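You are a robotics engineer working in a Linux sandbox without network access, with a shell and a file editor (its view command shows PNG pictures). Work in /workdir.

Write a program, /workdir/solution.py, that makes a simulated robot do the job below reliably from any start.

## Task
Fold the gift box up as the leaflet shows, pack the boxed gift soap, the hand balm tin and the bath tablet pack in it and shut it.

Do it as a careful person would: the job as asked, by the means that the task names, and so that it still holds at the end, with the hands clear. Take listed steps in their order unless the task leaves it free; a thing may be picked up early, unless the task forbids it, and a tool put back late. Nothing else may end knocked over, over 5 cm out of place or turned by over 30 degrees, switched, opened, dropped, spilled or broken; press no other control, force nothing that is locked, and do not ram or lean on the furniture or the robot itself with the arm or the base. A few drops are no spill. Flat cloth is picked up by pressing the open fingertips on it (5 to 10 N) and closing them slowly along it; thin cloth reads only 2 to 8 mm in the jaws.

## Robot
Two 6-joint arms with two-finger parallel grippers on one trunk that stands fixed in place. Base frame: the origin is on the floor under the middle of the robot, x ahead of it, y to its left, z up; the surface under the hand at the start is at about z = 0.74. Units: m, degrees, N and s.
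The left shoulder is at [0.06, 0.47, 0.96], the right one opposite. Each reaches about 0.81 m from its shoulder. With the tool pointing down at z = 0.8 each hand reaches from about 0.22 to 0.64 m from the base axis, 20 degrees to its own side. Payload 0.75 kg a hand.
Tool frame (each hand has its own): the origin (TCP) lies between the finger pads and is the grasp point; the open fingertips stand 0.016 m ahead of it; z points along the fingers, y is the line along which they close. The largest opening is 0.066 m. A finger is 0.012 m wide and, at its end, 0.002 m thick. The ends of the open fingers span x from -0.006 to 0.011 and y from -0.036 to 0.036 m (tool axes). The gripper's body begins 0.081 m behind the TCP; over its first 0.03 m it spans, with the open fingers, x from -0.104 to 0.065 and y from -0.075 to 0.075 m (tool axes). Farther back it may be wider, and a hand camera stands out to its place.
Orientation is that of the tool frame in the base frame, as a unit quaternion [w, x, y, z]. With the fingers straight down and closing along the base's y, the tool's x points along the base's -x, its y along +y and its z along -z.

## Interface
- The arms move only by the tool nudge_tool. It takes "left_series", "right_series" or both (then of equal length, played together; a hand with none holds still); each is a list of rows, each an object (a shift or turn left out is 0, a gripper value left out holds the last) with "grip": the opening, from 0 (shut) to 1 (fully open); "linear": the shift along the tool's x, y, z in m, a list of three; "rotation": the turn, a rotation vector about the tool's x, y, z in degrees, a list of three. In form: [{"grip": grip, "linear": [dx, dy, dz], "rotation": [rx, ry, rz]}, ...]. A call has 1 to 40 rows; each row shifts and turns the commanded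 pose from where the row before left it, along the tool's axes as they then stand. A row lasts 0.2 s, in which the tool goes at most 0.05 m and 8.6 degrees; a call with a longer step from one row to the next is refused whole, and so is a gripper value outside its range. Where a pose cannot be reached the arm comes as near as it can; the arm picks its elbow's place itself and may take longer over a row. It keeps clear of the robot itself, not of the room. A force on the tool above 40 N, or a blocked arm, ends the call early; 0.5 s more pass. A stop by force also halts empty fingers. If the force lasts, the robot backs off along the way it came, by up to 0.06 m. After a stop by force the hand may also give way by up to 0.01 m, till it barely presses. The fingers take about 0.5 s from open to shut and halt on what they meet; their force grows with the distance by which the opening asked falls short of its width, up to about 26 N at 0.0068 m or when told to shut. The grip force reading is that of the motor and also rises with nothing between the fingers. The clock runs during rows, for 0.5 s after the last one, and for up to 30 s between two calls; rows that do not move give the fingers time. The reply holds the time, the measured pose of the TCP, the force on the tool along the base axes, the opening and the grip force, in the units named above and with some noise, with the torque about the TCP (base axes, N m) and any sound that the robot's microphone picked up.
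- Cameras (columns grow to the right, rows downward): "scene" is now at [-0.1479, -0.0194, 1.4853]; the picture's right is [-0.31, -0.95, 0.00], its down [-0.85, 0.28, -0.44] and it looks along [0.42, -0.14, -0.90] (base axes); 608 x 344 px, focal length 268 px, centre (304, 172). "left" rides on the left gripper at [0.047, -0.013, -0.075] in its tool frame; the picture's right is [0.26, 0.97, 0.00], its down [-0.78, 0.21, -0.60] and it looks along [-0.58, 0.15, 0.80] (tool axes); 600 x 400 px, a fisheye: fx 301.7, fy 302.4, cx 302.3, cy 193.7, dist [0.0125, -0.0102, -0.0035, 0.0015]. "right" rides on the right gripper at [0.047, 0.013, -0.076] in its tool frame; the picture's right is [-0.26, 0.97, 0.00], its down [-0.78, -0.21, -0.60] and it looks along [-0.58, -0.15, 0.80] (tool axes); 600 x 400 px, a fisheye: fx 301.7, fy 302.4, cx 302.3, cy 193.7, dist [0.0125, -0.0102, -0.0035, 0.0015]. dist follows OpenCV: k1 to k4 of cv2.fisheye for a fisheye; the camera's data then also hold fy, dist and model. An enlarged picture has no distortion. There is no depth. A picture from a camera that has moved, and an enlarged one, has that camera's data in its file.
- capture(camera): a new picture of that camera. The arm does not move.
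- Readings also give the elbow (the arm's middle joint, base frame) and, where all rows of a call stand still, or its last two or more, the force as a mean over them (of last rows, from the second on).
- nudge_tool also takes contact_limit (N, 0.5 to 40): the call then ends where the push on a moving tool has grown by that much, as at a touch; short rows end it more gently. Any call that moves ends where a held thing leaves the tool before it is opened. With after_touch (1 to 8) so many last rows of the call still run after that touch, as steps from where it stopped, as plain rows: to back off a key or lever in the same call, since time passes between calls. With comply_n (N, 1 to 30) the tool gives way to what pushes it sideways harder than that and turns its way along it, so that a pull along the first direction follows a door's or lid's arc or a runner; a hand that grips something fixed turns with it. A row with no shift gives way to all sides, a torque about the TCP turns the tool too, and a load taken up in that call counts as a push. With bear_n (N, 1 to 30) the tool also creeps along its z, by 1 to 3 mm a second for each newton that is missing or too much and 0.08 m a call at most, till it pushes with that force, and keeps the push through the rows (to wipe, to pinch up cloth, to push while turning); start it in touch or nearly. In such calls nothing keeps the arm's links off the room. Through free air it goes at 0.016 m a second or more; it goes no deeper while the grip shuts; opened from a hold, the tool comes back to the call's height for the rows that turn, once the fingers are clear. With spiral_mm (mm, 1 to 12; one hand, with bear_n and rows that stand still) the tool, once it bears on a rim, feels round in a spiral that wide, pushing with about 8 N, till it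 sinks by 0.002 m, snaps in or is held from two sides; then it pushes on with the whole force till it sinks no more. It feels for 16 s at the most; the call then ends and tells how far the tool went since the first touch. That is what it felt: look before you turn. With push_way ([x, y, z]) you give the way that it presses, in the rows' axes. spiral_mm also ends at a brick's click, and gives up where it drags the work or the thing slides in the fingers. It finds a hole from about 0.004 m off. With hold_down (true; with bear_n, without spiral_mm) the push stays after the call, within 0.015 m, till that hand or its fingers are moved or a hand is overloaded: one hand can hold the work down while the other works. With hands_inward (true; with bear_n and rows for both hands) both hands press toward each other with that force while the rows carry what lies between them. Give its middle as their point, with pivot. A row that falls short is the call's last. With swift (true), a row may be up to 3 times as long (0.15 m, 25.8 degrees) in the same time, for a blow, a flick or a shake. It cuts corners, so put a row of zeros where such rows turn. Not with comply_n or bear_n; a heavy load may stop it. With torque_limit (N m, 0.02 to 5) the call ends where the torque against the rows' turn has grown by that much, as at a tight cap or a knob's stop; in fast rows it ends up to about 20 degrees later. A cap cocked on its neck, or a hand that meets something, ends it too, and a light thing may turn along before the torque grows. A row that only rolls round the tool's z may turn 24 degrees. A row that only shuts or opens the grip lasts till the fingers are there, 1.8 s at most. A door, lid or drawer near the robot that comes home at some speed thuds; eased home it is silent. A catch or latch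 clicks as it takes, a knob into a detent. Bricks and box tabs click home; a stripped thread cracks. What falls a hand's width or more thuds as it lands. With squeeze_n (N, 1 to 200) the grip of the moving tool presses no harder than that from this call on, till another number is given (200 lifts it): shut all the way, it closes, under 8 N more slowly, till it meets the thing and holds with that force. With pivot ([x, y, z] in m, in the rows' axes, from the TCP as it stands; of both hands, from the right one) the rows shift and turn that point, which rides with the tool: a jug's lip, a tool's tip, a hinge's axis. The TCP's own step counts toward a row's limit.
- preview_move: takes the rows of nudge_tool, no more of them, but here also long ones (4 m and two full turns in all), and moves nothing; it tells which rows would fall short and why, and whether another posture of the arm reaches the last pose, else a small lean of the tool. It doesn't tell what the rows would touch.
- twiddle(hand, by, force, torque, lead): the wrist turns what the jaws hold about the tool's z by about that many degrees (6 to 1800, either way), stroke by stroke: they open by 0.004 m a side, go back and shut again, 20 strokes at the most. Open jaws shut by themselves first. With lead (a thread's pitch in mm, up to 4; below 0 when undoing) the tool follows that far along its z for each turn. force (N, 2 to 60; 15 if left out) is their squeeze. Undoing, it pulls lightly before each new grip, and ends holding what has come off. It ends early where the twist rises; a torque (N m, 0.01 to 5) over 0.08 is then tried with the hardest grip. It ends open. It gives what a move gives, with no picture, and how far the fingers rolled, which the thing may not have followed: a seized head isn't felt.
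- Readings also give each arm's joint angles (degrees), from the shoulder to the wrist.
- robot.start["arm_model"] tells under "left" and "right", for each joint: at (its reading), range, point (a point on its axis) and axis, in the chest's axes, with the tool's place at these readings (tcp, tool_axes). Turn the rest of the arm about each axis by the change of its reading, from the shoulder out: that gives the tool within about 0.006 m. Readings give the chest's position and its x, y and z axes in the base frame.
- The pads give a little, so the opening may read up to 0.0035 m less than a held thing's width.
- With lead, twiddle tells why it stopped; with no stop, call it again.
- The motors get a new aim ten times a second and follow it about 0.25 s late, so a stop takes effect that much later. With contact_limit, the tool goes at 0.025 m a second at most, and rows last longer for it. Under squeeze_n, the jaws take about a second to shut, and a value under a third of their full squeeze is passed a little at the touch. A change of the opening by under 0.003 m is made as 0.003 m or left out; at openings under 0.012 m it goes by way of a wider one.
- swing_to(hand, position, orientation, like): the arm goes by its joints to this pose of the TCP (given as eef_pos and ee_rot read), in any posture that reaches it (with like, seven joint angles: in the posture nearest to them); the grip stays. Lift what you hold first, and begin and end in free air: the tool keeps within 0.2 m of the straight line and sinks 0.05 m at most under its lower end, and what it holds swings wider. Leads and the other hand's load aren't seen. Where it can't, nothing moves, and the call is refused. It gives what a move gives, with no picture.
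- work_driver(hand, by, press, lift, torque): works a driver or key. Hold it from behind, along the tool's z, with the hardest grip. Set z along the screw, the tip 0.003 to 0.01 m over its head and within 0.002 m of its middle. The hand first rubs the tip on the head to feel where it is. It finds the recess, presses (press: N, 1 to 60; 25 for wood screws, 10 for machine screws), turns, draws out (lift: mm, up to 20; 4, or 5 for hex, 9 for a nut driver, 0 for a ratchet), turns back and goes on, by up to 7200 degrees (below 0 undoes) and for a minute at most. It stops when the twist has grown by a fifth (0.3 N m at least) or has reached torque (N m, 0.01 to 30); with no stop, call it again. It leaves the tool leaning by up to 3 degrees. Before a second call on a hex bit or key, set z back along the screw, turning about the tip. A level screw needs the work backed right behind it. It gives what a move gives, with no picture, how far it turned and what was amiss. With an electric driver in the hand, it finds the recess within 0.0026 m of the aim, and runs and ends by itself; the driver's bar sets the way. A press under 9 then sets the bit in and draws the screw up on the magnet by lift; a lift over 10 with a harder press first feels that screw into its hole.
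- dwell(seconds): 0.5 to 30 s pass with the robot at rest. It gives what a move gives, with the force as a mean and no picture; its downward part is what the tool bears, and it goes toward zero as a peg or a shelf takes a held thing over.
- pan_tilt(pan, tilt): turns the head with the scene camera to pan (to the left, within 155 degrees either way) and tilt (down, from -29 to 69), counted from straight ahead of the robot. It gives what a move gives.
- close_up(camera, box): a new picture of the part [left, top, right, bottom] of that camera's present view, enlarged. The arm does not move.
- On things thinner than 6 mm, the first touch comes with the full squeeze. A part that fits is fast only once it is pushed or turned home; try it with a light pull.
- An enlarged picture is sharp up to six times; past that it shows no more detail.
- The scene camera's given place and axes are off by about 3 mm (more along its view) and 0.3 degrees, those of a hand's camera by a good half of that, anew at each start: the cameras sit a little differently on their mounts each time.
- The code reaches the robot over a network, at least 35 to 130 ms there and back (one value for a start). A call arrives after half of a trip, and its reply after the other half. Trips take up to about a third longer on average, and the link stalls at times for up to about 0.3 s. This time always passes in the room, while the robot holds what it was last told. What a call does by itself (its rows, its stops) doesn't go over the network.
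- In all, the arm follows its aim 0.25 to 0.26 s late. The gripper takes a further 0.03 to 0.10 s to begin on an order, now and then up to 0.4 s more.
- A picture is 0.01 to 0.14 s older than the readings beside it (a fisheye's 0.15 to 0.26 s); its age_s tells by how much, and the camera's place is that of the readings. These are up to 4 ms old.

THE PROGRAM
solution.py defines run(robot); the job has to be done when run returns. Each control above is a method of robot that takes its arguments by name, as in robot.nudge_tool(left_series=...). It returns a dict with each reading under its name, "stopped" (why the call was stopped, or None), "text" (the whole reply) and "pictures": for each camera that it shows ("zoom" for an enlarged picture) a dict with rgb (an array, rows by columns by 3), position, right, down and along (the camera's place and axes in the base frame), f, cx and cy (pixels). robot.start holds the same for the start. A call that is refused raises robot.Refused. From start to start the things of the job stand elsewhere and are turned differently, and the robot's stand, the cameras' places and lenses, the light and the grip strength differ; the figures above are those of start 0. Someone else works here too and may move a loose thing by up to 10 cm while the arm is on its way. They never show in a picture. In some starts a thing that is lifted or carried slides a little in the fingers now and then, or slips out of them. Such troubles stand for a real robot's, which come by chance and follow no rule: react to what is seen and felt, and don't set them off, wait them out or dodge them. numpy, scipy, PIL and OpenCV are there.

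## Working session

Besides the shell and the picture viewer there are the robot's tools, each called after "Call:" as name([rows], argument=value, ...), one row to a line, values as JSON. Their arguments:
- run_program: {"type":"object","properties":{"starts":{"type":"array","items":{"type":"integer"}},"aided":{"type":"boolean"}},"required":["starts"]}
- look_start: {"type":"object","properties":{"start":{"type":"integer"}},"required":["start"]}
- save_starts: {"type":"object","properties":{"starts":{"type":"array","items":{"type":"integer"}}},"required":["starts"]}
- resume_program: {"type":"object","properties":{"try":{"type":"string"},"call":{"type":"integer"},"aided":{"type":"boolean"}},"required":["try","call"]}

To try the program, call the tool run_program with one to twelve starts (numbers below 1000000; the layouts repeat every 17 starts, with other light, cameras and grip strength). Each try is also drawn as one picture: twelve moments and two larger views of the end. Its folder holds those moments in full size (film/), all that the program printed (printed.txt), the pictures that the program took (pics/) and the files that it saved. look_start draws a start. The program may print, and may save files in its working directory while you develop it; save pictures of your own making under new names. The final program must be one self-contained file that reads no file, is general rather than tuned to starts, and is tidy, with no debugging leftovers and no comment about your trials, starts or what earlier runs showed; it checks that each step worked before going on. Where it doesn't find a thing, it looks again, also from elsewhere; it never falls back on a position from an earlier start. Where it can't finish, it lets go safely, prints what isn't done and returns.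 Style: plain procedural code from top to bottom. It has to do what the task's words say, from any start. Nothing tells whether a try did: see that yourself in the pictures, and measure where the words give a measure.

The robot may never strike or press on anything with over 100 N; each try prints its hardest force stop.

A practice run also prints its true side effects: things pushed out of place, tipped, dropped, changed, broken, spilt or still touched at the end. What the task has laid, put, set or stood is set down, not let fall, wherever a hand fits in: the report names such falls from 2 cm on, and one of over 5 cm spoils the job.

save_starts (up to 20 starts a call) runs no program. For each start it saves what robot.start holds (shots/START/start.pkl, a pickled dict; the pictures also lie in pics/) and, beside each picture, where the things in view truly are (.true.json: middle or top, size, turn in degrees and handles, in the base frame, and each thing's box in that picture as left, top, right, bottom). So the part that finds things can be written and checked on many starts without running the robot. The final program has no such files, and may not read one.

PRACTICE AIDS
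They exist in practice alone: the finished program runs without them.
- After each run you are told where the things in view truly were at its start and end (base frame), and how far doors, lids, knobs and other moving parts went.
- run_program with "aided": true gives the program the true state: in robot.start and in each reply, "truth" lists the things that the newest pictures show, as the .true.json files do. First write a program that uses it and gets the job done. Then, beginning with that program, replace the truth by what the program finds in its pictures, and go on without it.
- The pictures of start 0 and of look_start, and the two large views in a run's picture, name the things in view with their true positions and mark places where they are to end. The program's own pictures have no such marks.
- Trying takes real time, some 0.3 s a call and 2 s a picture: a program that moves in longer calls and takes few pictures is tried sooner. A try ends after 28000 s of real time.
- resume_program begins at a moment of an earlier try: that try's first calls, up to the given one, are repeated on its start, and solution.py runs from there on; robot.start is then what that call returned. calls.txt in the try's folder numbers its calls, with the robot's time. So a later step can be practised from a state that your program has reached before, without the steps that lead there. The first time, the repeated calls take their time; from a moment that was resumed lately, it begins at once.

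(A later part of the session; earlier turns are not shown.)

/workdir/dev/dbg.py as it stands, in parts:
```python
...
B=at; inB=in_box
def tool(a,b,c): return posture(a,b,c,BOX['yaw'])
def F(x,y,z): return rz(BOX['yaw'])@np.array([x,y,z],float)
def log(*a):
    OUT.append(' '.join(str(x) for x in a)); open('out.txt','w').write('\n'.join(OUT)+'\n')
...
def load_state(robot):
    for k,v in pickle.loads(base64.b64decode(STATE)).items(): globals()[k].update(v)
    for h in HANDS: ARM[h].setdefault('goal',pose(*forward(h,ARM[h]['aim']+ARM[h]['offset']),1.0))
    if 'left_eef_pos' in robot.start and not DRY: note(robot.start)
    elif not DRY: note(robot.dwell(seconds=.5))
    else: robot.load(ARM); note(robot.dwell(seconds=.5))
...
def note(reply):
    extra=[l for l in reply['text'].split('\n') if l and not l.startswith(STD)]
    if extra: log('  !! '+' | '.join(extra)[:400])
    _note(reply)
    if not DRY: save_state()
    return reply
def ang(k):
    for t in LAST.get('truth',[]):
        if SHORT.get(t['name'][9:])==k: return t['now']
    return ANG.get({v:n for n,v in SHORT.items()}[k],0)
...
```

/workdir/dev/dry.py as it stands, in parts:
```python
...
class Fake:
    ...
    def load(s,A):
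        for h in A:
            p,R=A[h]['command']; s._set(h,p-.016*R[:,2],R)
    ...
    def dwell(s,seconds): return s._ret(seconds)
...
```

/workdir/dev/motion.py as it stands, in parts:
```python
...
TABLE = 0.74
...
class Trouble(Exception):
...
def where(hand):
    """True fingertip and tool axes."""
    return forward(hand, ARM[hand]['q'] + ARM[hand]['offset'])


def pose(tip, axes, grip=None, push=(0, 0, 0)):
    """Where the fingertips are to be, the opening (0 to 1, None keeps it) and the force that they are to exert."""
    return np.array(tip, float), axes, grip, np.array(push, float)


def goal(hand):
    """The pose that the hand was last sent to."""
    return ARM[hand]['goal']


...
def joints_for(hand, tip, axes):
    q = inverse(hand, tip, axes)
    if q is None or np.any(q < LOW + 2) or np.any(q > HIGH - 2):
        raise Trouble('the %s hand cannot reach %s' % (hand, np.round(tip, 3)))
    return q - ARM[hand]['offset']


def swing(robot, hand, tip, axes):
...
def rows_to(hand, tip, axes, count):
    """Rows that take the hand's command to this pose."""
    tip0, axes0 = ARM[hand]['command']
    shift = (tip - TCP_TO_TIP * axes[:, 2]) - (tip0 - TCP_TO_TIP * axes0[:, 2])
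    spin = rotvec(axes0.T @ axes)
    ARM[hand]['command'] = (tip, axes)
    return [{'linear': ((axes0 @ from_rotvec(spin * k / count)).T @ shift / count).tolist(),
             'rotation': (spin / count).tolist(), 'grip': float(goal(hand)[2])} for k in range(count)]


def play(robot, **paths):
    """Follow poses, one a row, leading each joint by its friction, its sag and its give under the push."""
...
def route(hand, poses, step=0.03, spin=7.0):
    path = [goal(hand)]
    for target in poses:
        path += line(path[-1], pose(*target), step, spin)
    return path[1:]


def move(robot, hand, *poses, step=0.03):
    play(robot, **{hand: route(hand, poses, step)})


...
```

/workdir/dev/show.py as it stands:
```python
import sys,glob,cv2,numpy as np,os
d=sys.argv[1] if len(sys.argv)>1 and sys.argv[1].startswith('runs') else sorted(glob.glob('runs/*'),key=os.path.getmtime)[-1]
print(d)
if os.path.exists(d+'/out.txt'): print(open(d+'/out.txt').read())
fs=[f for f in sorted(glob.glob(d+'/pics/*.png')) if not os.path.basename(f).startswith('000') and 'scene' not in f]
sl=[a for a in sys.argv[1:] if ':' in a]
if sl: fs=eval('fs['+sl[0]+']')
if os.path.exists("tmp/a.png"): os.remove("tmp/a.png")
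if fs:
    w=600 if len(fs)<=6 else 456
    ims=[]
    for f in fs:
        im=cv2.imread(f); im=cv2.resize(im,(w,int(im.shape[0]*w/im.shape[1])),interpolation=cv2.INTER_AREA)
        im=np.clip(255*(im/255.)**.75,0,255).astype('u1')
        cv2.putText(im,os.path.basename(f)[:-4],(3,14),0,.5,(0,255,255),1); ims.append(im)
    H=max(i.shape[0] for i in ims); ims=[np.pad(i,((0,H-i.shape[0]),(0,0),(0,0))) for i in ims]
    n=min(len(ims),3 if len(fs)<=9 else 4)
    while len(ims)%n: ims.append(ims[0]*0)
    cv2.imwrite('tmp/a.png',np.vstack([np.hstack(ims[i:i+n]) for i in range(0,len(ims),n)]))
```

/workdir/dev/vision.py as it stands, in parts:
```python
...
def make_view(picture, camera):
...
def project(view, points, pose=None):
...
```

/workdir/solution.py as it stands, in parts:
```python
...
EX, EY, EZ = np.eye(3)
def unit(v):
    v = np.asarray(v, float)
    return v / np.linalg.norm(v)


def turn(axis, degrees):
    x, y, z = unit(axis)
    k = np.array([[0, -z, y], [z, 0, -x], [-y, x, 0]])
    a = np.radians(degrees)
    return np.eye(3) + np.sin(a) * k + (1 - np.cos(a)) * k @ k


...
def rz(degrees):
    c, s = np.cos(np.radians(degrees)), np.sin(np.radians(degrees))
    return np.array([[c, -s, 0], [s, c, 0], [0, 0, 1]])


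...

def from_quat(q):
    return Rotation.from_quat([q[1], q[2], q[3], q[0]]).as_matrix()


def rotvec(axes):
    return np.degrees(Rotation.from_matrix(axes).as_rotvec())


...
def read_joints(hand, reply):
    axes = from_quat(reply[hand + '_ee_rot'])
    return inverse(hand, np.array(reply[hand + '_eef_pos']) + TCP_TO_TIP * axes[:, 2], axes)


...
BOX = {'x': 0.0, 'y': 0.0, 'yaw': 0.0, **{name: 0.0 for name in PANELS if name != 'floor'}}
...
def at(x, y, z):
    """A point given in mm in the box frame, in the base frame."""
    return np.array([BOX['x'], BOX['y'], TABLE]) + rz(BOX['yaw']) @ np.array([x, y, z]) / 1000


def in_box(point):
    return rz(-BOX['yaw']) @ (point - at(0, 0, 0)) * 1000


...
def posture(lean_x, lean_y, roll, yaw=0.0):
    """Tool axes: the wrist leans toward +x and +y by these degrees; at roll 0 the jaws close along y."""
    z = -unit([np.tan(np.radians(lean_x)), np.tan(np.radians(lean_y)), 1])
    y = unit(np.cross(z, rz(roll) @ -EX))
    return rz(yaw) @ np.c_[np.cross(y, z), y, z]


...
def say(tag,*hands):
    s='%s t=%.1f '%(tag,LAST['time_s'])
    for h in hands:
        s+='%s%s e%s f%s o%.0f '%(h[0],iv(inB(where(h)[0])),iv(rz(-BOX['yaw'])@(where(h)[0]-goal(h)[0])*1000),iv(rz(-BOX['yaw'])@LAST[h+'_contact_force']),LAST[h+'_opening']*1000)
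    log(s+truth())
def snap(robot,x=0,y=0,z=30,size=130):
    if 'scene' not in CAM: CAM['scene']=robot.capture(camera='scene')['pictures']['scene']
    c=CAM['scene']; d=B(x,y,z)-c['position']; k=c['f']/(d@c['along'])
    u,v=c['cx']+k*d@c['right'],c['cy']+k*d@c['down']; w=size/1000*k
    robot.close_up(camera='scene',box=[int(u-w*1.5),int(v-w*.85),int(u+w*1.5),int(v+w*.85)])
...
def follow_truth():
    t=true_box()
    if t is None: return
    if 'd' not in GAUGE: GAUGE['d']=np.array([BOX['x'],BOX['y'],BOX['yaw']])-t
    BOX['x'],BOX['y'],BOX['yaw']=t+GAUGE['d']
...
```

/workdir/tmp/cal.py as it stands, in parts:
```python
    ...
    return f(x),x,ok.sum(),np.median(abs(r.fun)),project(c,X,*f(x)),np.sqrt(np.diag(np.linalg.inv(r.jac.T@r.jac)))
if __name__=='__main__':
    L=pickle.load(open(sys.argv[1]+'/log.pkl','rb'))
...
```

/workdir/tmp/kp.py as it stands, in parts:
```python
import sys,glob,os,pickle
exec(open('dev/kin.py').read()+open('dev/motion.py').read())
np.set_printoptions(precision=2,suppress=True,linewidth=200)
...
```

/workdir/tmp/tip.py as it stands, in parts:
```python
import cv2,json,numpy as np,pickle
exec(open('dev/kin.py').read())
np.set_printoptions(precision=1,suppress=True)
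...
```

Call:
resume_program(try="013_start9", call=31, aided=true)

```text
start 9: the program ran to its end; ended at 131 s after 35 calls; force stops 0; side effects: gift is still touched; picture: runs/024_start9/film.png
truly, at the start (base frame, m): gift box middle [0.376, 0.08, 0.741], turned 3.0 degrees; boxed gift soap middle [0.308, -0.243, 0.751], turned 0.0 degrees; gift box inside top [0.376, 0.082, 0.743], turned 3.0 degrees; hand balm tin middle [0.596, -0.162, 0.75], turned -147.0 degrees; bath tablet pack middle [0.437, -0.194, 0.75], turned 147.0 degrees; gift box inner wall middle [0.386, -0.087, 0.741], turned to -0.0 degrees (shut 90.0, open 0.0); gift box left side middle [0.263, 0.073, 0.741], turned to -0.0 degrees (shut 90.0, open 0.0); gift box left front ear middle [0.27, -0.034, 0.741], turned to -0.0 degrees (shut 90.0, open 0.0); gift box wall top middle [0.384, -0.058, 0.741], turned to -0.0 degrees (shut 90.0, open 0.0); gift box left back ear middle [0.257, 0.181, 0.741], turned to 0.0 degrees (shut 90.0, open 0.0); gift box front wall middle [0.383, -0.028, 0.741], turned to -0.0 degrees (shut 90.0, open 0.0); gift box back wall middle [0.37, 0.188, 0.741], turned to -0.0 degrees (shut 90.0, open 0.0); gift box right front ear middle [0.495, -0.021, 0.741], turned to -0.0 degrees (shut 90.0, open 0.0); gift box right side middle [0.489, 0.087, 0.741], turned to -0.0 degrees (shut 90.0, open 0.0); gift box left lid wing middle [0.262, 0.288, 0.741], turned to 0.0 degrees (shut 90.0, open 0.0); gift box right back ear middle [0.483, 0.194, 0.741], turned to 0.0 degrees (shut 90.0, open 0.0)
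truly, at the end (base frame, m): gift box middle [0.375, 0.081, 0.741], turned 4.0 degrees; boxed gift soap middle [0.308, -0.243, 0.751], turned 0.0 degrees; gift box inside top [0.375, 0.083, 0.743], turned 4.0 degrees; hand balm tin middle [0.596, -0.162, 0.75], turned -147.0 degrees; bath tablet pack middle [0.437, -0.194, 0.75], turned 147.0 degrees; gift box right side middle [0.465, 0.087, 0.768], turned to 82.8 degrees (shut 90.0, open 0.0); gift box right back ear middle [0.46, 0.195, 0.767], turned to -6.1 degrees (shut 90.0, open 0.0); gift box front wall middle [0.383, -0.027, 0.741], turned to 0.0 degrees (shut 90.0, open 0.0); gift box left side middle [0.262, 0.073, 0.741], turned to 0.0 degrees (shut 90.0, open 0.0); gift box wall top middle [0.385, -0.057, 0.742], turned to -0.0 degrees (shut 90.0, open 0.0); gift box left front ear middle [0.27, -0.034, 0.742], turned to 0.0 degrees (shut 90.0, open 0.0); gift box back wall middle [0.368, 0.189, 0.741], turned to 0.0 degrees (shut 90.0, open 0.0); gift box right front ear middle [0.476, -0.019, 0.767], turned to -6.2 degrees (shut 90.0, open 0.0); gift box inner wall middle [0.387, -0.086, 0.742], turned to -0.0 degrees (shut 90.0, open 0.0); gift box left back ear middle [0.255, 0.18, 0.742], turned to 0.0 degrees (shut 90.0, open 0.0); gift box right lid wing middle [0.462, 0.302, 0.742], turned to -0.0 degrees (shut 90.0, open 0.0)
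truly, parts that move: gift box inner wall turns from 90 (shut) to 0 (open) degrees: -0 at the start, -0 to -0 on the way, -0 at the end; gift box left side turns from 90 (shut) to 0 (open) degrees: -0 at the start, -0 to -0 on the way, 0 at the end; gift box left front ear turns from 90 (shut) to 0 (open) degrees: -0 at the start, -0 to -0 on the way, 0 at the end; gift box wall top turns from 90 (shut) to 0 (open) degrees: -0 at the start, -0 to -0 on the way, -0 at the end; gift box left back ear turns from 90 (shut) to 0 (open) degrees: 0 at the start, 0 to 0 on the way, 0 at the end; gift box front wall turns from 90 (shut) to 0 (open) degrees: -0 at the start, -0 to -0 on the way, 0 at the end; gift box back wall turns from 90 (shut) to 0 (open) degrees: -0 at the start, -0 to -0 on the way, 0 at the end; gift box right front ear turns from 90 (shut) to 0 (open) degrees: -0 at the start, -18.1 to -0 on the way, -6.2 at the end
```

```bash
cd /workdir && python3 dev/show.py
```

```text
runs/024_start9
hold t=42.4 r(-22,-12,4) e(-2,3,0) f(2,2,19) o66 box=376,80,1 y3 t0
down t=48.0 l(113,41,4) e(-1,2,0) f(-2,4,6) o66 
in t=50.0 l(107,40,4) e(-1,1,1) f(8,1,-1) o66 r(-22,-13,4) e(-2,2,0) f(-3,-1,21) o66 
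rolled t=54.3 l(104,34,5) e(0,5,-3) f(16,-2,-5) o66 box=375,81,1 y4 t0 R=6
90 t=58.1 l(52,34,51) e(1,2,0) f(10,-4,-3) o66 R=91
back t=59.9 l(108,38,49) e(1,0,0) f(-8,4,2) o66 R=44
up t=61.1 l(108,38,66) e(1,1,-4) f(-1,-1,-4) o66 
closed t=62.5 l(144,25,33) e(-1,0,1) f(1,-1,3) o0 
to 90 t=64.9 l(88,23,45) e(-2,-2,1) f(10,-5,-1) o0 R=91
back t=66.8 l(128,26,28) e(5,1,4) f(-7,4,3) o0 R=42
to 90 t=69.1 l(92,25,47) e(2,0,2) f(9,-2,1) o0 R=87
held t=77.7 
back t=79.7 l(130,26,26) e(5,1,4) f(-7,4,3) o0 R=39
to 115 t=82.9 l(69,25,40) e(-3,0,-2) f(10,-5,0) o0 R=115
back t=85.7 l(131,27,24) e(5,2,4) f(-6,5,4) o0 R=37
to 135 t=89.3 l(57,27,33) e(-2,2,-2) f(9,-6,0) o0 R=134
back t=92.7 l(126,26,19) e(0,1,0) f(-9,5,2) o0 R=67
to 135 t=95.8 l(58,27,32) e(-1,2,-3) f(8,-4,0) o0 R=134
held t=104.4 
back t=107.0 l(112,25,36) e(0,0,0) f(-8,5,2) o0 R=79
to 155 t=110.3 l(55,25,28) e(6,0,5) f(5,-1,9) o0 R=140 rb=-10 rf=-10
back t=113.2 l(105,25,42) e(0,0,1) f(-7,5,1) o0 R=81 rb=-1 rf=-1
to 175 t=116.8 l(58,25,23) e(14,0,13) f(5,0,17) o0 R=143 rb=-17 rf=-17
back t=120.1 l(103,27,41) e(0,2,0) f(-8,5,2) o0 R=83 rb=-6 rf=-6
wait t=130.7 
```

```bash
cd /workdir && cat > dev/e6.py <<'E'
def run(robot):
    load_state(robot); Y=25
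    R=tool(8,25,90)
    def tip(a,r=43,fc=3,off=4):
        c,s=np.cos(np.radians(a)),np.sin(np.radians(a))
        return (B(86.5+r*c+off*s,Y,1.5+r*s-off*c),R,0,F(-fc*s,0,fc*c))
    out=(B(140,Y,40),R,0)
    for top,wait in ((90,0),(90,5),(90,10),(90,20),(90,30),(135,0),(135,5),(135,10),(135,20),(135,30)):
        move(robot,'left',*[tip(a) for a in list(range(75,top,15))+[top]],step=.015); a=ang('R')
        if wait: note(robot.dwell(seconds=wait))
        move(robot,'left',*[tip(a,fc=0) for a in range(top-15,89,-15)],out,step=.015); log(top,wait,a,ang('R'))
    note(robot.dwell(seconds=20)); log(ang('R'))
E
./mk e6 024 62.5
```

```text
resume 024_start9 call ['47'] 62.5
dry ok: calls 30 pictures 0 time 186
```

Call:
resume_program(try="024_start9", call=47, aided=true)

```text
start 9: the program ran to its end; ended at 253 s after 29 calls; force stops 0; side effects: gift is still touched; picture: runs/025_start9/film.png
truly, at the start (base frame, m): gift box middle [0.376, 0.08, 0.741], turned 3.0 degrees; boxed gift soap middle [0.308, -0.243, 0.751], turned 0.0 degrees; gift box inside top [0.376, 0.082, 0.743], turned 3.0 degrees; hand balm tin middle [0.596, -0.162, 0.75], turned -147.0 degrees; bath tablet pack middle [0.437, -0.194, 0.75], turned 147.0 degrees; gift box inner wall middle [0.386, -0.087, 0.741], turned to -0.0 degrees (shut 90.0, open 0.0); gift box left side middle [0.263, 0.073, 0.741], turned to -0.0 degrees (shut 90.0, open 0.0); gift box left front ear middle [0.27, -0.034, 0.741], turned to -0.0 degrees (shut 90.0, open 0.0); gift box wall top middle [0.384, -0.058, 0.741], turned to -0.0 degrees (shut 90.0, open 0.0); gift box left back ear middle [0.257, 0.181, 0.741], turned to 0.0 degrees (shut 90.0, open 0.0); gift box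 front wall middle [0.383, -0.028, 0.741], turned to -0.0 degrees (shut 90.0, open 0.0); gift box back wall middle [0.37, 0.188, 0.741], turned to -0.0 degrees (shut 90.0, open 0.0); gift box right front ear middle [0.495, -0.021, 0.741], turned to -0.0 degrees (shut 90.0, open 0.0); gift box right side middle [0.489, 0.087, 0.741], turned to -0.0 degrees (shut 90.0, open 0.0); gift box left lid wing middle [0.262, 0.288, 0.741], turned to 0.0 degrees (shut 90.0, open 0.0); gift box right back ear middle [0.483, 0.194, 0.741], turned to 0.0 degrees (shut 90.0, open 0.0)
truly, at the end (base frame, m): gift box middle [0.376, 0.081, 0.741], turned 4.0 degrees; boxed gift soap middle [0.308, -0.243, 0.751], turned 0.0 degrees; gift box inside top [0.375, 0.083, 0.743], turned 4.0 degrees; hand balm tin middle [0.596, -0.162, 0.75], turned -147.0 degrees; bath tablet pack middle [0.437, -0.194, 0.75], turned 147.0 degrees; gift box right side middle [0.467, 0.088, 0.768], turned to 79.4 degrees (shut 90.0, open 0.0); gift box front wall middle [0.383, -0.027, 0.741], turned to 0.0 degrees (shut 90.0, open 0.0); gift box left side middle [0.263, 0.073, 0.741], turned to 0.0 degrees (shut 90.0, open 0.0); gift box right back ear middle [0.459, 0.195, 0.768], turned to 0.0 degrees (shut 90.0, open 0.0); gift box wall top middle [0.385, -0.057, 0.742], turned to -0.0 degrees (shut 90.0, open 0.0); gift box left front ear middle [0.27, -0.034, 0.742], turned to 0.0 degrees (shut 90.0, open 0.0); gift box back wall middle [0.368, 0.189, 0.741], turned to 0.0 degrees (shut 90.0, open 0.0); gift box inner wall middle [0.387, -0.086, 0.742], turned to -0.0 degrees (shut 90.0, open 0.0); gift box left back ear middle [0.255, 0.18, 0.741], turned to 0.0 degrees (shut 90.0, open 0.0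); gift box right lid wing middle [0.463, 0.302, 0.742], turned to -0.0 degrees (shut 90.0, open 0.0); gift box lid middle [0.361, 0.292, 0.741], turned to -0.0 degrees (shut 90.0, open 0.0)
truly, parts that move: gift box inner wall turns from 90 (shut) to 0 (open) degrees: -0 at the start, -0 to -0 on the way, -0 at the end; gift box left side turns from 90 (shut) to 0 (open) degrees: -0 at the start, -0 to -0 on the way, 0 at the end; gift box left front ear turns from 90 (shut) to 0 (open) degrees: -0 at the start, -0 to -0 on the way, 0 at the end; gift box wall top turns from 90 (shut) to 0 (open) degrees: -0 at the start, -0 to -0 on the way, -0 at the end; gift box left back ear turns from 90 (shut) to 0 (open) degrees: 0 at the start, 0 to 0 on the way, 0 at the end; gift box front wall turns from 90 (shut) to 0 (open) degrees: -0 at the start, -0 to -0 on the way, 0 at the end; gift box back wall turns from 90 (shut) to 0 (open) degrees: -0 at the start, -0 to -0 on the way, 0 at the end; gift box right front ear turns from 90 (shut) to 0 (open) degrees: -0 at the start, -0 to -0 on the way, 0 at the end
```

```bash
cd /workdir && python3 dev/show.py
```

```text
runs/025_start9
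90 0 87.7 44.9
90 5 82.1 44.9
90 10 81.5 44.9
90 20 80.0 44.9
90 30 83.4 45.3
135 0 131.7 65.5
135 5 132.0 77.0
135 10 133.6 79.5
135 20 132.7 79.5
135 30 133.3 79.5
79.4
```

```bash
cd /workdir && cat > tmp/top.py <<'E'
import pickle,json,glob
exec(open('dev/kin.py').read()+open('dev/motion.py').read()+open('dev/model.py').read()+open('dev/vision.py').read())
ims=[]
X,Y=np.meshgrid(np.arange(.78,.12,-.003),np.arange(.66,-.5,-.003),indexing='ij')
for s in range(17):
    st=pickle.load(open('shots/%d/start.pkl'%s,'rb')); v=make_view(st['pictures']['scene'],'scene')
    px=project(v,np.dstack([X,Y,X*0+.742])).astype(np.float32)
    im=cv2.remap(v['rgb'][...,::-1].copy(),px[...,0],px[...,1],cv2.INTER_LINEAR)
    im=np.clip(255*(im/255.)**.75,0,255).astype('u1')
    for x in (.2,.3,.4,.5,.6): 
        r=int((.78-x)/.003); im[r,::4]=(0,0,255)
    for y in (-.2,0,.2,.4):
        c=int((.66-y)/.003); im[::4,c]=(255,0,0) if y==0 else (0,0,255)
    cv2.putText(im,str(s),(3,18),0,.7,(0,255,255),2); ims.append(im)
while len(ims)%5: ims.append(ims[0]*0)
cv2.imwrite('tmp/a.png',np.vstack([np.hstack(ims[i:i+5]) for i in range(0,len(ims),5)]))
E
python3 tmp/top.py
```

```text
(no output)
```

View /workdir/tmp/a.png

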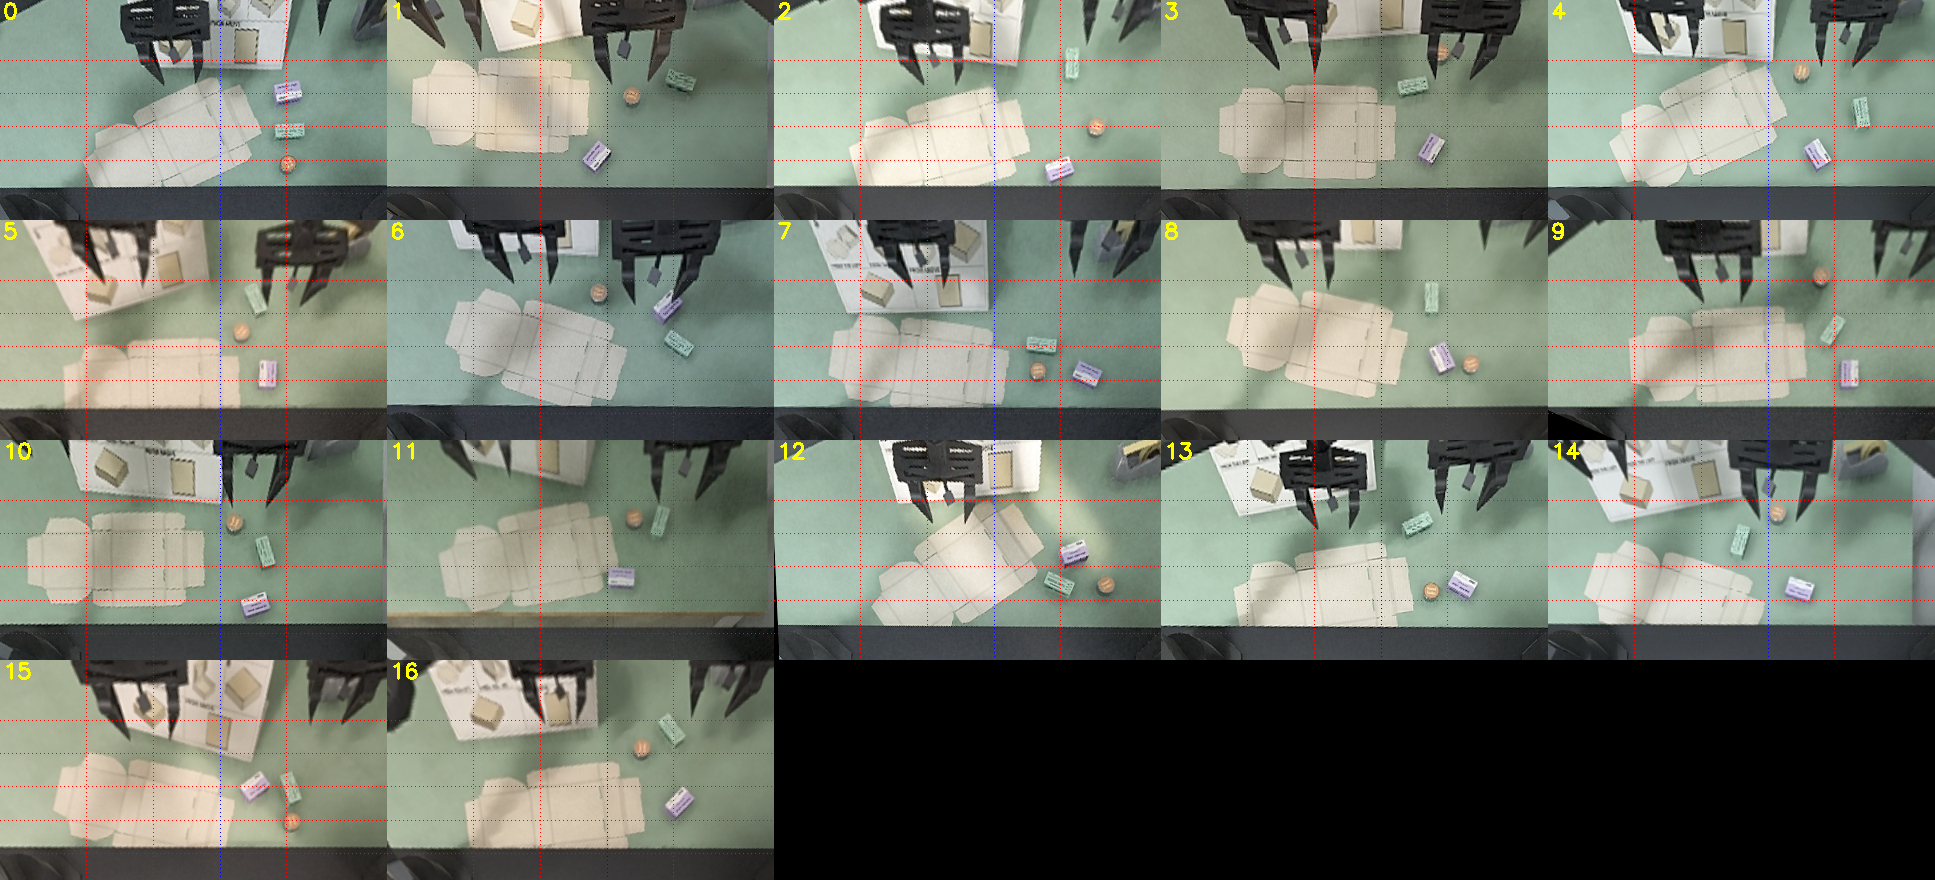

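```bash
cd /workdir && ls runs/002_start1/pics runs/003_start0/pics runs/004_start0/pics | head -40; python3 -c "
import glob,cv2
for f in glob.glob('runs/00[234]*/pics/*zoom*.png'): print(f,cv2.imread(f).shape)"
```

```text
runs/002_start1/pics:
000_left.json
000_left.png
000_right.json
000_right.png
000_scene.json
000_scene.png

runs/003_start0/pics:
000_left.json
000_left.png
000_right.json
000_right.png
000_scene.json
000_scene.png
004_scene.json
004_scene.png
005_zoom.json
005_zoom.png
006_zoom.json
006_zoom.png
007_zoom.json
007_zoom.png
008_zoom.json
008_zoom.png
009_zoom.json
009_zoom.png
010_zoom.json
010_zoom.png

runs/004_start0/pics:
000_left.json
000_left.png
000_right.json
000_right.png
000_scene.json
000_scene.png
030_left.json
030_left.png
032_left.json
runs/003_start0/pics/008_zoom.png (344, 608, 3)
runs/003_start0/pics/005_zoom.png (344, 608, 3)
runs/003_start0/pics/007_zoom.png (344, 608, 3)
runs/003_start0/pics/009_zoom.png (344, 608, 3)
runs/003_start0/pics/006_zoom.png (344, 608, 3)
runs/003_start0/pics/010_zoom.png (344, 608, 3)
```

```bash
cd /workdir && python3 -c "
import glob,cv2,numpy as np
ims=[cv2.imread(f) for f in sorted(glob.glob('runs/003_start0/pics/*zoom*.png'))]
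cv2.imwrite('tmp/a.png',np.vstack([np.hstack(ims[:3]),np.hstack(ims[3:])]))"
```

```text
(no output)
```

View /workdir/tmp/a.png

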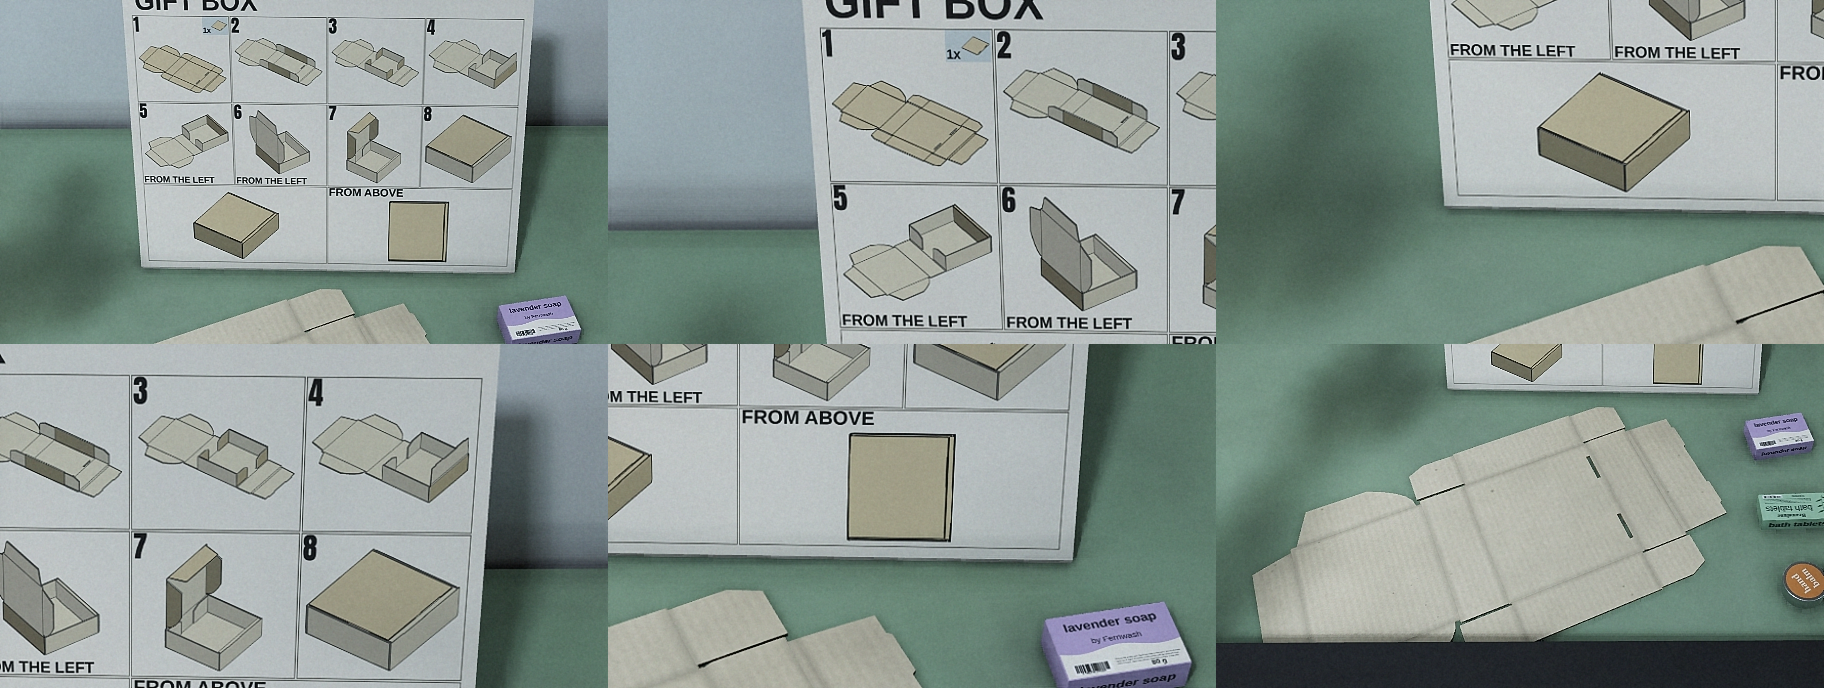

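```bash
cd /workdir && cat > dev/folds.py <<'E'


# ---------------------------------------------------------------- folding
OPENING, TIP_EDGE = 66.0, (-1.5, 10.3)    # mm: the jaws' widest gap, and a fingertip's two corners along the tool's x
OWN = {'left': 1.0, 'right': -1.0}        # each hand's own side along y
OTHER = {'left': 'right', 'right': 'left'}
NO_PUSH = np.zeros(3)


def cos_sin(degrees):
    return np.cos(np.radians(degrees)), np.sin(np.radians(degrees))


def attitude(lean_x, lean_y, roll):
    return posture(lean_x, lean_y, roll)


def placed(point, axes, opening, push=NO_PUSH, finger=NO_PUSH, corner=NO_PUSH):
    """The pose, from box-frame terms, that puts the fingertips at a point: between them, or with the pad of the
    finger that lies toward `finger`; with the tip's middle, or with its corner that lies toward `corner`."""
    across = np.sign(axes[:, 1] @ finger) * (opening / 2 + 0.5)
    along = np.mean(TIP_EDGE) + np.sign(axes[:, 0] @ corner) * np.ptp(TIP_EDGE) / 2
    spin = rz(BOX['yaw'])
    return pose(at(*(point - across * axes[:, 1] - along * axes[:, 0])), spin @ axes, opening / OPENING, spin @ push)


def reach(robot, hand, target, clear=0.075):
    """Come to a pose from above, by way of this height over the table."""
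    tip, axes = goal(hand)[:2]
    if tip[2] < TABLE + clear - 0.005:
        move(robot, hand, (np.r_[tip[:2], TABLE + clear], axes))
    over = np.r_[target[0][:2], max(TABLE + clear, target[0][2])]
    move(robot, hand, (over, target[1], target[2]), target, step=0.04)


def hold(robot, hand, x, y, lean=25, force=20):
    """Press the card to the table with both fingertips."""
    axes = attitude(0, lean * OWN[hand], 90 * OWN[hand])
    down = OWN[hand] * EY
    reach(robot, hand, placed(np.array([x, y, 12]), axes, OPENING, corner=down))
    move(robot, hand, *(placed(np.array([x, y, 2]), axes, OPENING, -EZ * f, corner=down) for f in (0, force)), step=0.006)


def brace(hand, force):
    """Poses in which the holding hand takes up this sideways force (box frame) as well."""
    tip, axes, grip, push = goal(hand)
    return route(hand, [(tip, axes, grip, rz(BOX['yaw']) @ force + EZ * push[2])])


def let_go(robot, hand, height=0.075):
    tip, axes = goal(hand)[:2]
    move(robot, hand, (tip, axes), (np.r_[tip[:2], max(tip[2], TABLE + height)], axes))


def raise_flap(robot, hand, hinge, out, along, length, lean=8, flip=1, nip=10.0):
    """Catch a flat panel's edge with one corner of a fingertip, lift it a little by friction and roll the other
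    corner under it. Returns the pose, for any angle of the panel, in which that finger carries it."""
    def axes(tilt, twist):
        z = -unit(out * np.tan(np.radians(lean)) + along * np.tan(np.radians(tilt)) + EZ)
        y = unit(np.cross(along, z)) * flip
        return turn(np.cross(along, out), twist) @ np.c_[np.cross(y, z), y, z]

    def catch(gap, height, push=NO_PUSH, tilt=-3, twist=7):
        return placed(hinge + out * (length + gap) + EZ * height, axes(tilt, twist), OPENING, push, out, -along)

    def carry(angle, nip=0.0, bend=4.0):
        c, s = cos_sin(angle)
        radial, normal = c * out + s * EZ, c * EZ - s * out
        point = hinge + 1.5 * EZ + length * radial - 1.5 * normal
        point -= 6 * (EZ if angle < 90 else radial)
        return placed(point + 10 * along, axes(32, -3), OPENING, bend * normal - nip * radial, out, along)

    reach(robot, hand, catch(8, 12))
    move(robot, hand, catch(8, -1), catch(8, -1, -2 * EZ), step=0.005)
    table = in_box(where(hand)[0])[2] - in_box(catch(8, 0)[0])[2]
    push = -nip * out
    play(robot, **{hand: route(hand, [catch(0, table - 1), catch(0, table - 1, push)], 0.003),
                   OTHER[hand]: brace(OTHER[hand], 0.4 * nip * out)})
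    say('nipped %.1f'%table, hand)
    lifted = [catch(-0.5, table + 10, push + EZ, tilt, twist) for tilt, twist in ((-3, 7), (32, 7), (32, -6))]
    move(robot, hand, *lifted, step=0.003)
    say('rolled', hand)
    return carry


def fold_flap(robot, hand, hinge, out, along, length, angle, seconds, **how):
    carry = raise_flap(robot, hand, hinge, out, along, length, **how)
    way = [carry(a, max(0, 8 - a / 9)) for a in np.arange(20, angle, 10)] + [carry(angle)]
    play(robot, **{hand: route(hand, way, 0.01), OTHER[hand]: brace(OTHER[hand], NO_PUSH)})
    say('bent', hand)
    note(robot.dwell(seconds=seconds))
    back = [carry(a, 0, 0) for a in np.arange(angle - 15, 60, -15)]
    move(robot, hand, *back, step=0.015)
    let_go(robot, hand)
    say('free', hand)


def drag(robot, hand, x, y, yaw):
    """Slide the box to this place under the hand that holds it."""
    tip, axes, grip, _ = goal(hand)
    start_tip, start_axes = where(hand)
    middle = at(0, 0, 0)
    spin = rz(yaw - BOX['yaw'])
    end = np.array([x, y, TABLE]) + spin @ (tip - middle)
    pull = unit(end - tip) * 5 - EZ * 14
    move(robot, hand, (tip, axes, grip, pull), (end, spin @ axes, grip, pull), (end, spin @ axes, grip, -EZ * 20), step=0.015)
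    now_tip, now_axes = where(hand)
    turned = rotvec(now_axes @ start_axes.T)[2]
    middle = now_tip + rz(turned) @ (middle - start_tip)
    BOX.update(x=middle[0], y=middle[1], yaw=BOX['yaw'] + turned)


def fold_ear(robot, hand, s):
    """Sweep an ear inward with one finger, then pinch it against its side wall."""
    e = OWN[hand]
    axes = attitude(0, 15 * e, 90 * e)
    inward = -s * EX

    def inner(x, y, opening, z=52):
        """The inner finger's pad, where it passes the wall's top edge, is x inside the wall and y beyond its end."""
        point = np.array([s * (88 - x), e * (78 + y), z]) + 22 * axes[:, 2]
        return placed(point, axes, opening, finger=inward)

    reach(robot, hand, inner(-26, 42, 0))
    say('ear start', hand)
    move(robot, hand, inner(0, 42, 8), inner(22, 32, 34), inner(36, 14, 50), inner(40, -4, 54), step=0.012)
    say('ear 100', hand)
    move(robot, hand, inner(34, -22, 46), inner(24, -34, 34), step=0.012)
    say('ear 140', hand)
    move(robot, hand, inner(10, -38, 14), inner(10, -38, 14))
    say('pinched', hand)
    move(robot, hand, inner(30, -38, 50), inner(30, -38, 50, 100))
    say('ear free', hand)
E
cat > dev/dry.py <<'E'
"""Runs solution.py against a stand-in that only integrates the rows (catches reach errors, typos and near misses)."""
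import runpy,pickle,numpy as np,sys,os
from scipy.spatial import cKDTree
os.environ['DRY']='1'
g={'__name__':'dry'}; exec(compile(open('solution.py').read(),'solution.py','exec'),g); os.chdir('tmp')
st=pickle.load(open('../shots/0/start.pkl','rb'))
def boxpts(x,y,z,d=8):
    P=np.stack(np.meshgrid(*[np.linspace(a,b,max(2,int((b-a)/d)+1)) for a,b in (x,y,z)],indexing='ij'),-1)
    m=np.ones(P.shape[:3],bool); m[1:-1,1:-1,1:-1]=False
    return P[m]
BODY=np.vstack([boxpts((-30,32),(-75,75),(-127,-90)),boxpts((30,65),(-28,28),(-108,-85)),boxpts((-115,-55),(-23,23),(-155,-105)),boxpts((-60,-20),(-23,23),(-160,-127)),boxpts((-32,32),(-32,32),(-235,-127))])
def cloud(h):
    tip,R,grip,_=g['goal'](h); o=grip*33
    f=np.vstack([boxpts((-1.5-.27*d,10.3+.27*d),(o,o+min(27,2+.36*d)),(-d,-d),6) for d in range(0,86,5)])
    f=np.vstack([f,f*[1,-1,1]])
    el,wr=g['links'](h,g['inverse'](h,tip,R))[:2]
    fore=np.vstack([wr+(el-wr)*t+.03*np.vstack([np.eye(3),-np.eye(3)]) for t in np.linspace(0,1,15)])
    return tip+f@R.T/1000,np.vstack([tip+BODY@R.T/1000,fore])
W={}; TAG=['start']
def worst(k,v):
    if v<W.get((TAG[0],k),1e9): W[TAG[0],k]=v
def check():
    if not all('goal' in g['ARM'][h] for h in g['HANDS']): return
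    C={h:cloud(h) for h in g['HANDS']}
    a,b=(np.vstack(C[h]) for h in g['HANDS'])
    worst('hands',cKDTree(a).query(b)[0].min()*1000-15)
    for h in C:
        body=C[h][1]; P=np.vstack(C[h])
        worst(h+' table',(body[:,2].min()-.74)*1000-15)
        worst(h+' platform',np.hypot(np.maximum(P[:,0]-.16,0),np.maximum(P[:,2]-.84,0)).min()*1000-25)
        q=(body-g['at'](0,0,0))@g['rz'](g['BOX']['yaw'])*1000; m=(abs(q[:,0])<100)&(abs(q[:,1])<90)
        if m.any(): worst(h+' rim',q[m,2].min()-62)
_rows=g['rows_to']
def rows_to(h,*a): check(); return _rows(h,*a)
g['rows_to']=rows_to
def say(tag,*h):
    bad={k[1]:round(v) for k,v in W.items() if v<0}
    if bad: print('  NEAR before',tag,bad)
    W.clear()
g['say']=say
class Fake:
    class Refused(Exception): pass
    def __init__(s): s.start=st; s.r=dict(st); s.n=0; s.pics=0
    def _set(s,h,p,R):
        if g['inverse'](h,p+.016*R[:,2],R) is None: print('command out of reach',h,p)
        s.__dict__['c'+h]=(p,R)
    def _ret(s,dt):
        for h in g['HANDS']:
            if 'aim' in g['ARM'][h]:
                t,R=g['forward'](h,g['ARM'][h]['aim']); s.r[h+'_eef_pos']=(t-.016*R[:,2]).tolist(); s.r[h+'_ee_rot']=g['to_quat'](R)
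        s.r['time_s']+=dt; s.n+=1; return dict(s.r)
    def load(s,A):
        for h in A:
            p,R=A[h]['command']; s._set(h,p-.016*R[:,2],R)
    def swing_to(s,hand,position,orientation,like=None):
        s._set(hand,np.array(position),g['from_quat'](orientation)); check(); return s._ret(1.6)
    def nudge_tool(s,**k):
        for h in ('left','right'):
            rows=k.get(h+'_series')
            if rows:
                n=len(rows); assert n<=40
                for w in rows:
                    p,R=s.__dict__['c'+h]
                    assert np.linalg.norm(w.get('linear',0))<=.05 and np.linalg.norm(w.get('rotation',0))<=8.6 and 0<=w['grip']<=1
                    s._set(h,p+R@w.get('linear',[0,0,0]),R@g['from_rotvec'](w.get('rotation',[0,0,0])))
                    if 'grip' in w: s.r[h+'_opening']=w['grip']*.066
        return s._ret(.2*n+.6)
    def capture(s,camera): s.pics+=1; return s._ret(.1)
    def close_up(s,camera,box): s.pics+=1; r=s._ret(.1); r['pictures']={'zoom':st['pictures']['scene']}; return r
    def pan_tilt(s,**k): return s._ret(1)
    def dwell(s,seconds): return s._ret(seconds)
f=Fake()
try: g['run'](f)
except Exception as e:
    import traceback; print(' < '.join('%s:%d'%(t.name,t.lineno) for t in traceback.extract_tb(e.__traceback__)[::-1]),repr(e)); print('DRY FAILED')
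else: say('end'); print('dry ok: calls',f.n,'pictures',f.pics,'time',round(f.r['time_s']))
E
sed -i 's/| tail -4/| tail -14/' mk
python3 - <<'E'
s=open('/workdir/dev/motion.py').read()
s=s.replace("raise Trouble('the %s hand cannot reach %s' % (hand, np.round(tip, 3)))","raise Trouble('the %s hand cannot reach %s %s' % (hand, np.round(tip, 3).tolist(), q))")
open('/workdir/dev/motion.py','w').write(s)
E
cat > dev/e7.py <<'E'
def run(robot):
    load_state(robot); follow_truth()
    swing(robot,'right',B(0,-15,80),tool(0,-25,-90))
    hold(robot,'right',0,-15); say('hold','right')
    drag(robot,'right',.36,.07,0); say('drag','right'); log(BOX['x'],BOX['y'],BOX['yaw']); follow_truth(); log(BOX['x'],BOX['y'],BOX['yaw'])
    swing(robot,'left',B(110,35,80),tool(8,0,90))
    fold_flap(robot,'left',np.array([86.5,25,0]),EX,EY,52.8,137,6)
    drag(robot,'right',.395,.07,0); say('drag','right'); follow_truth()
    fold_flap(robot,'left',np.array([-86.5,25,0]),-EX,EY,52.8,137,6)
    follow_truth(); let_go(robot,'left',.09)
    snap(robot)
    move(robot,'left',(B(0,110,100),tool(0,20,90)))
    let_go(robot,'right'); hold(robot,'right',0,-45,20)
    for s in (1,-1):
        fold_ear(robot,'left',s); follow_truth()
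    snap(robot)
E
./mk e7 013 cal
```

```text
resume 013_start9 call ['31'] 35.0
  NEAR before nipped -1.0 {'hands': -4}
  NEAR before rolled {'hands': -7}
  NEAR before nipped -1.0 {'hands': -4}
  NEAR before rolled {'hands': -7}
dry ok: calls 40 pictures 2 time 76
```

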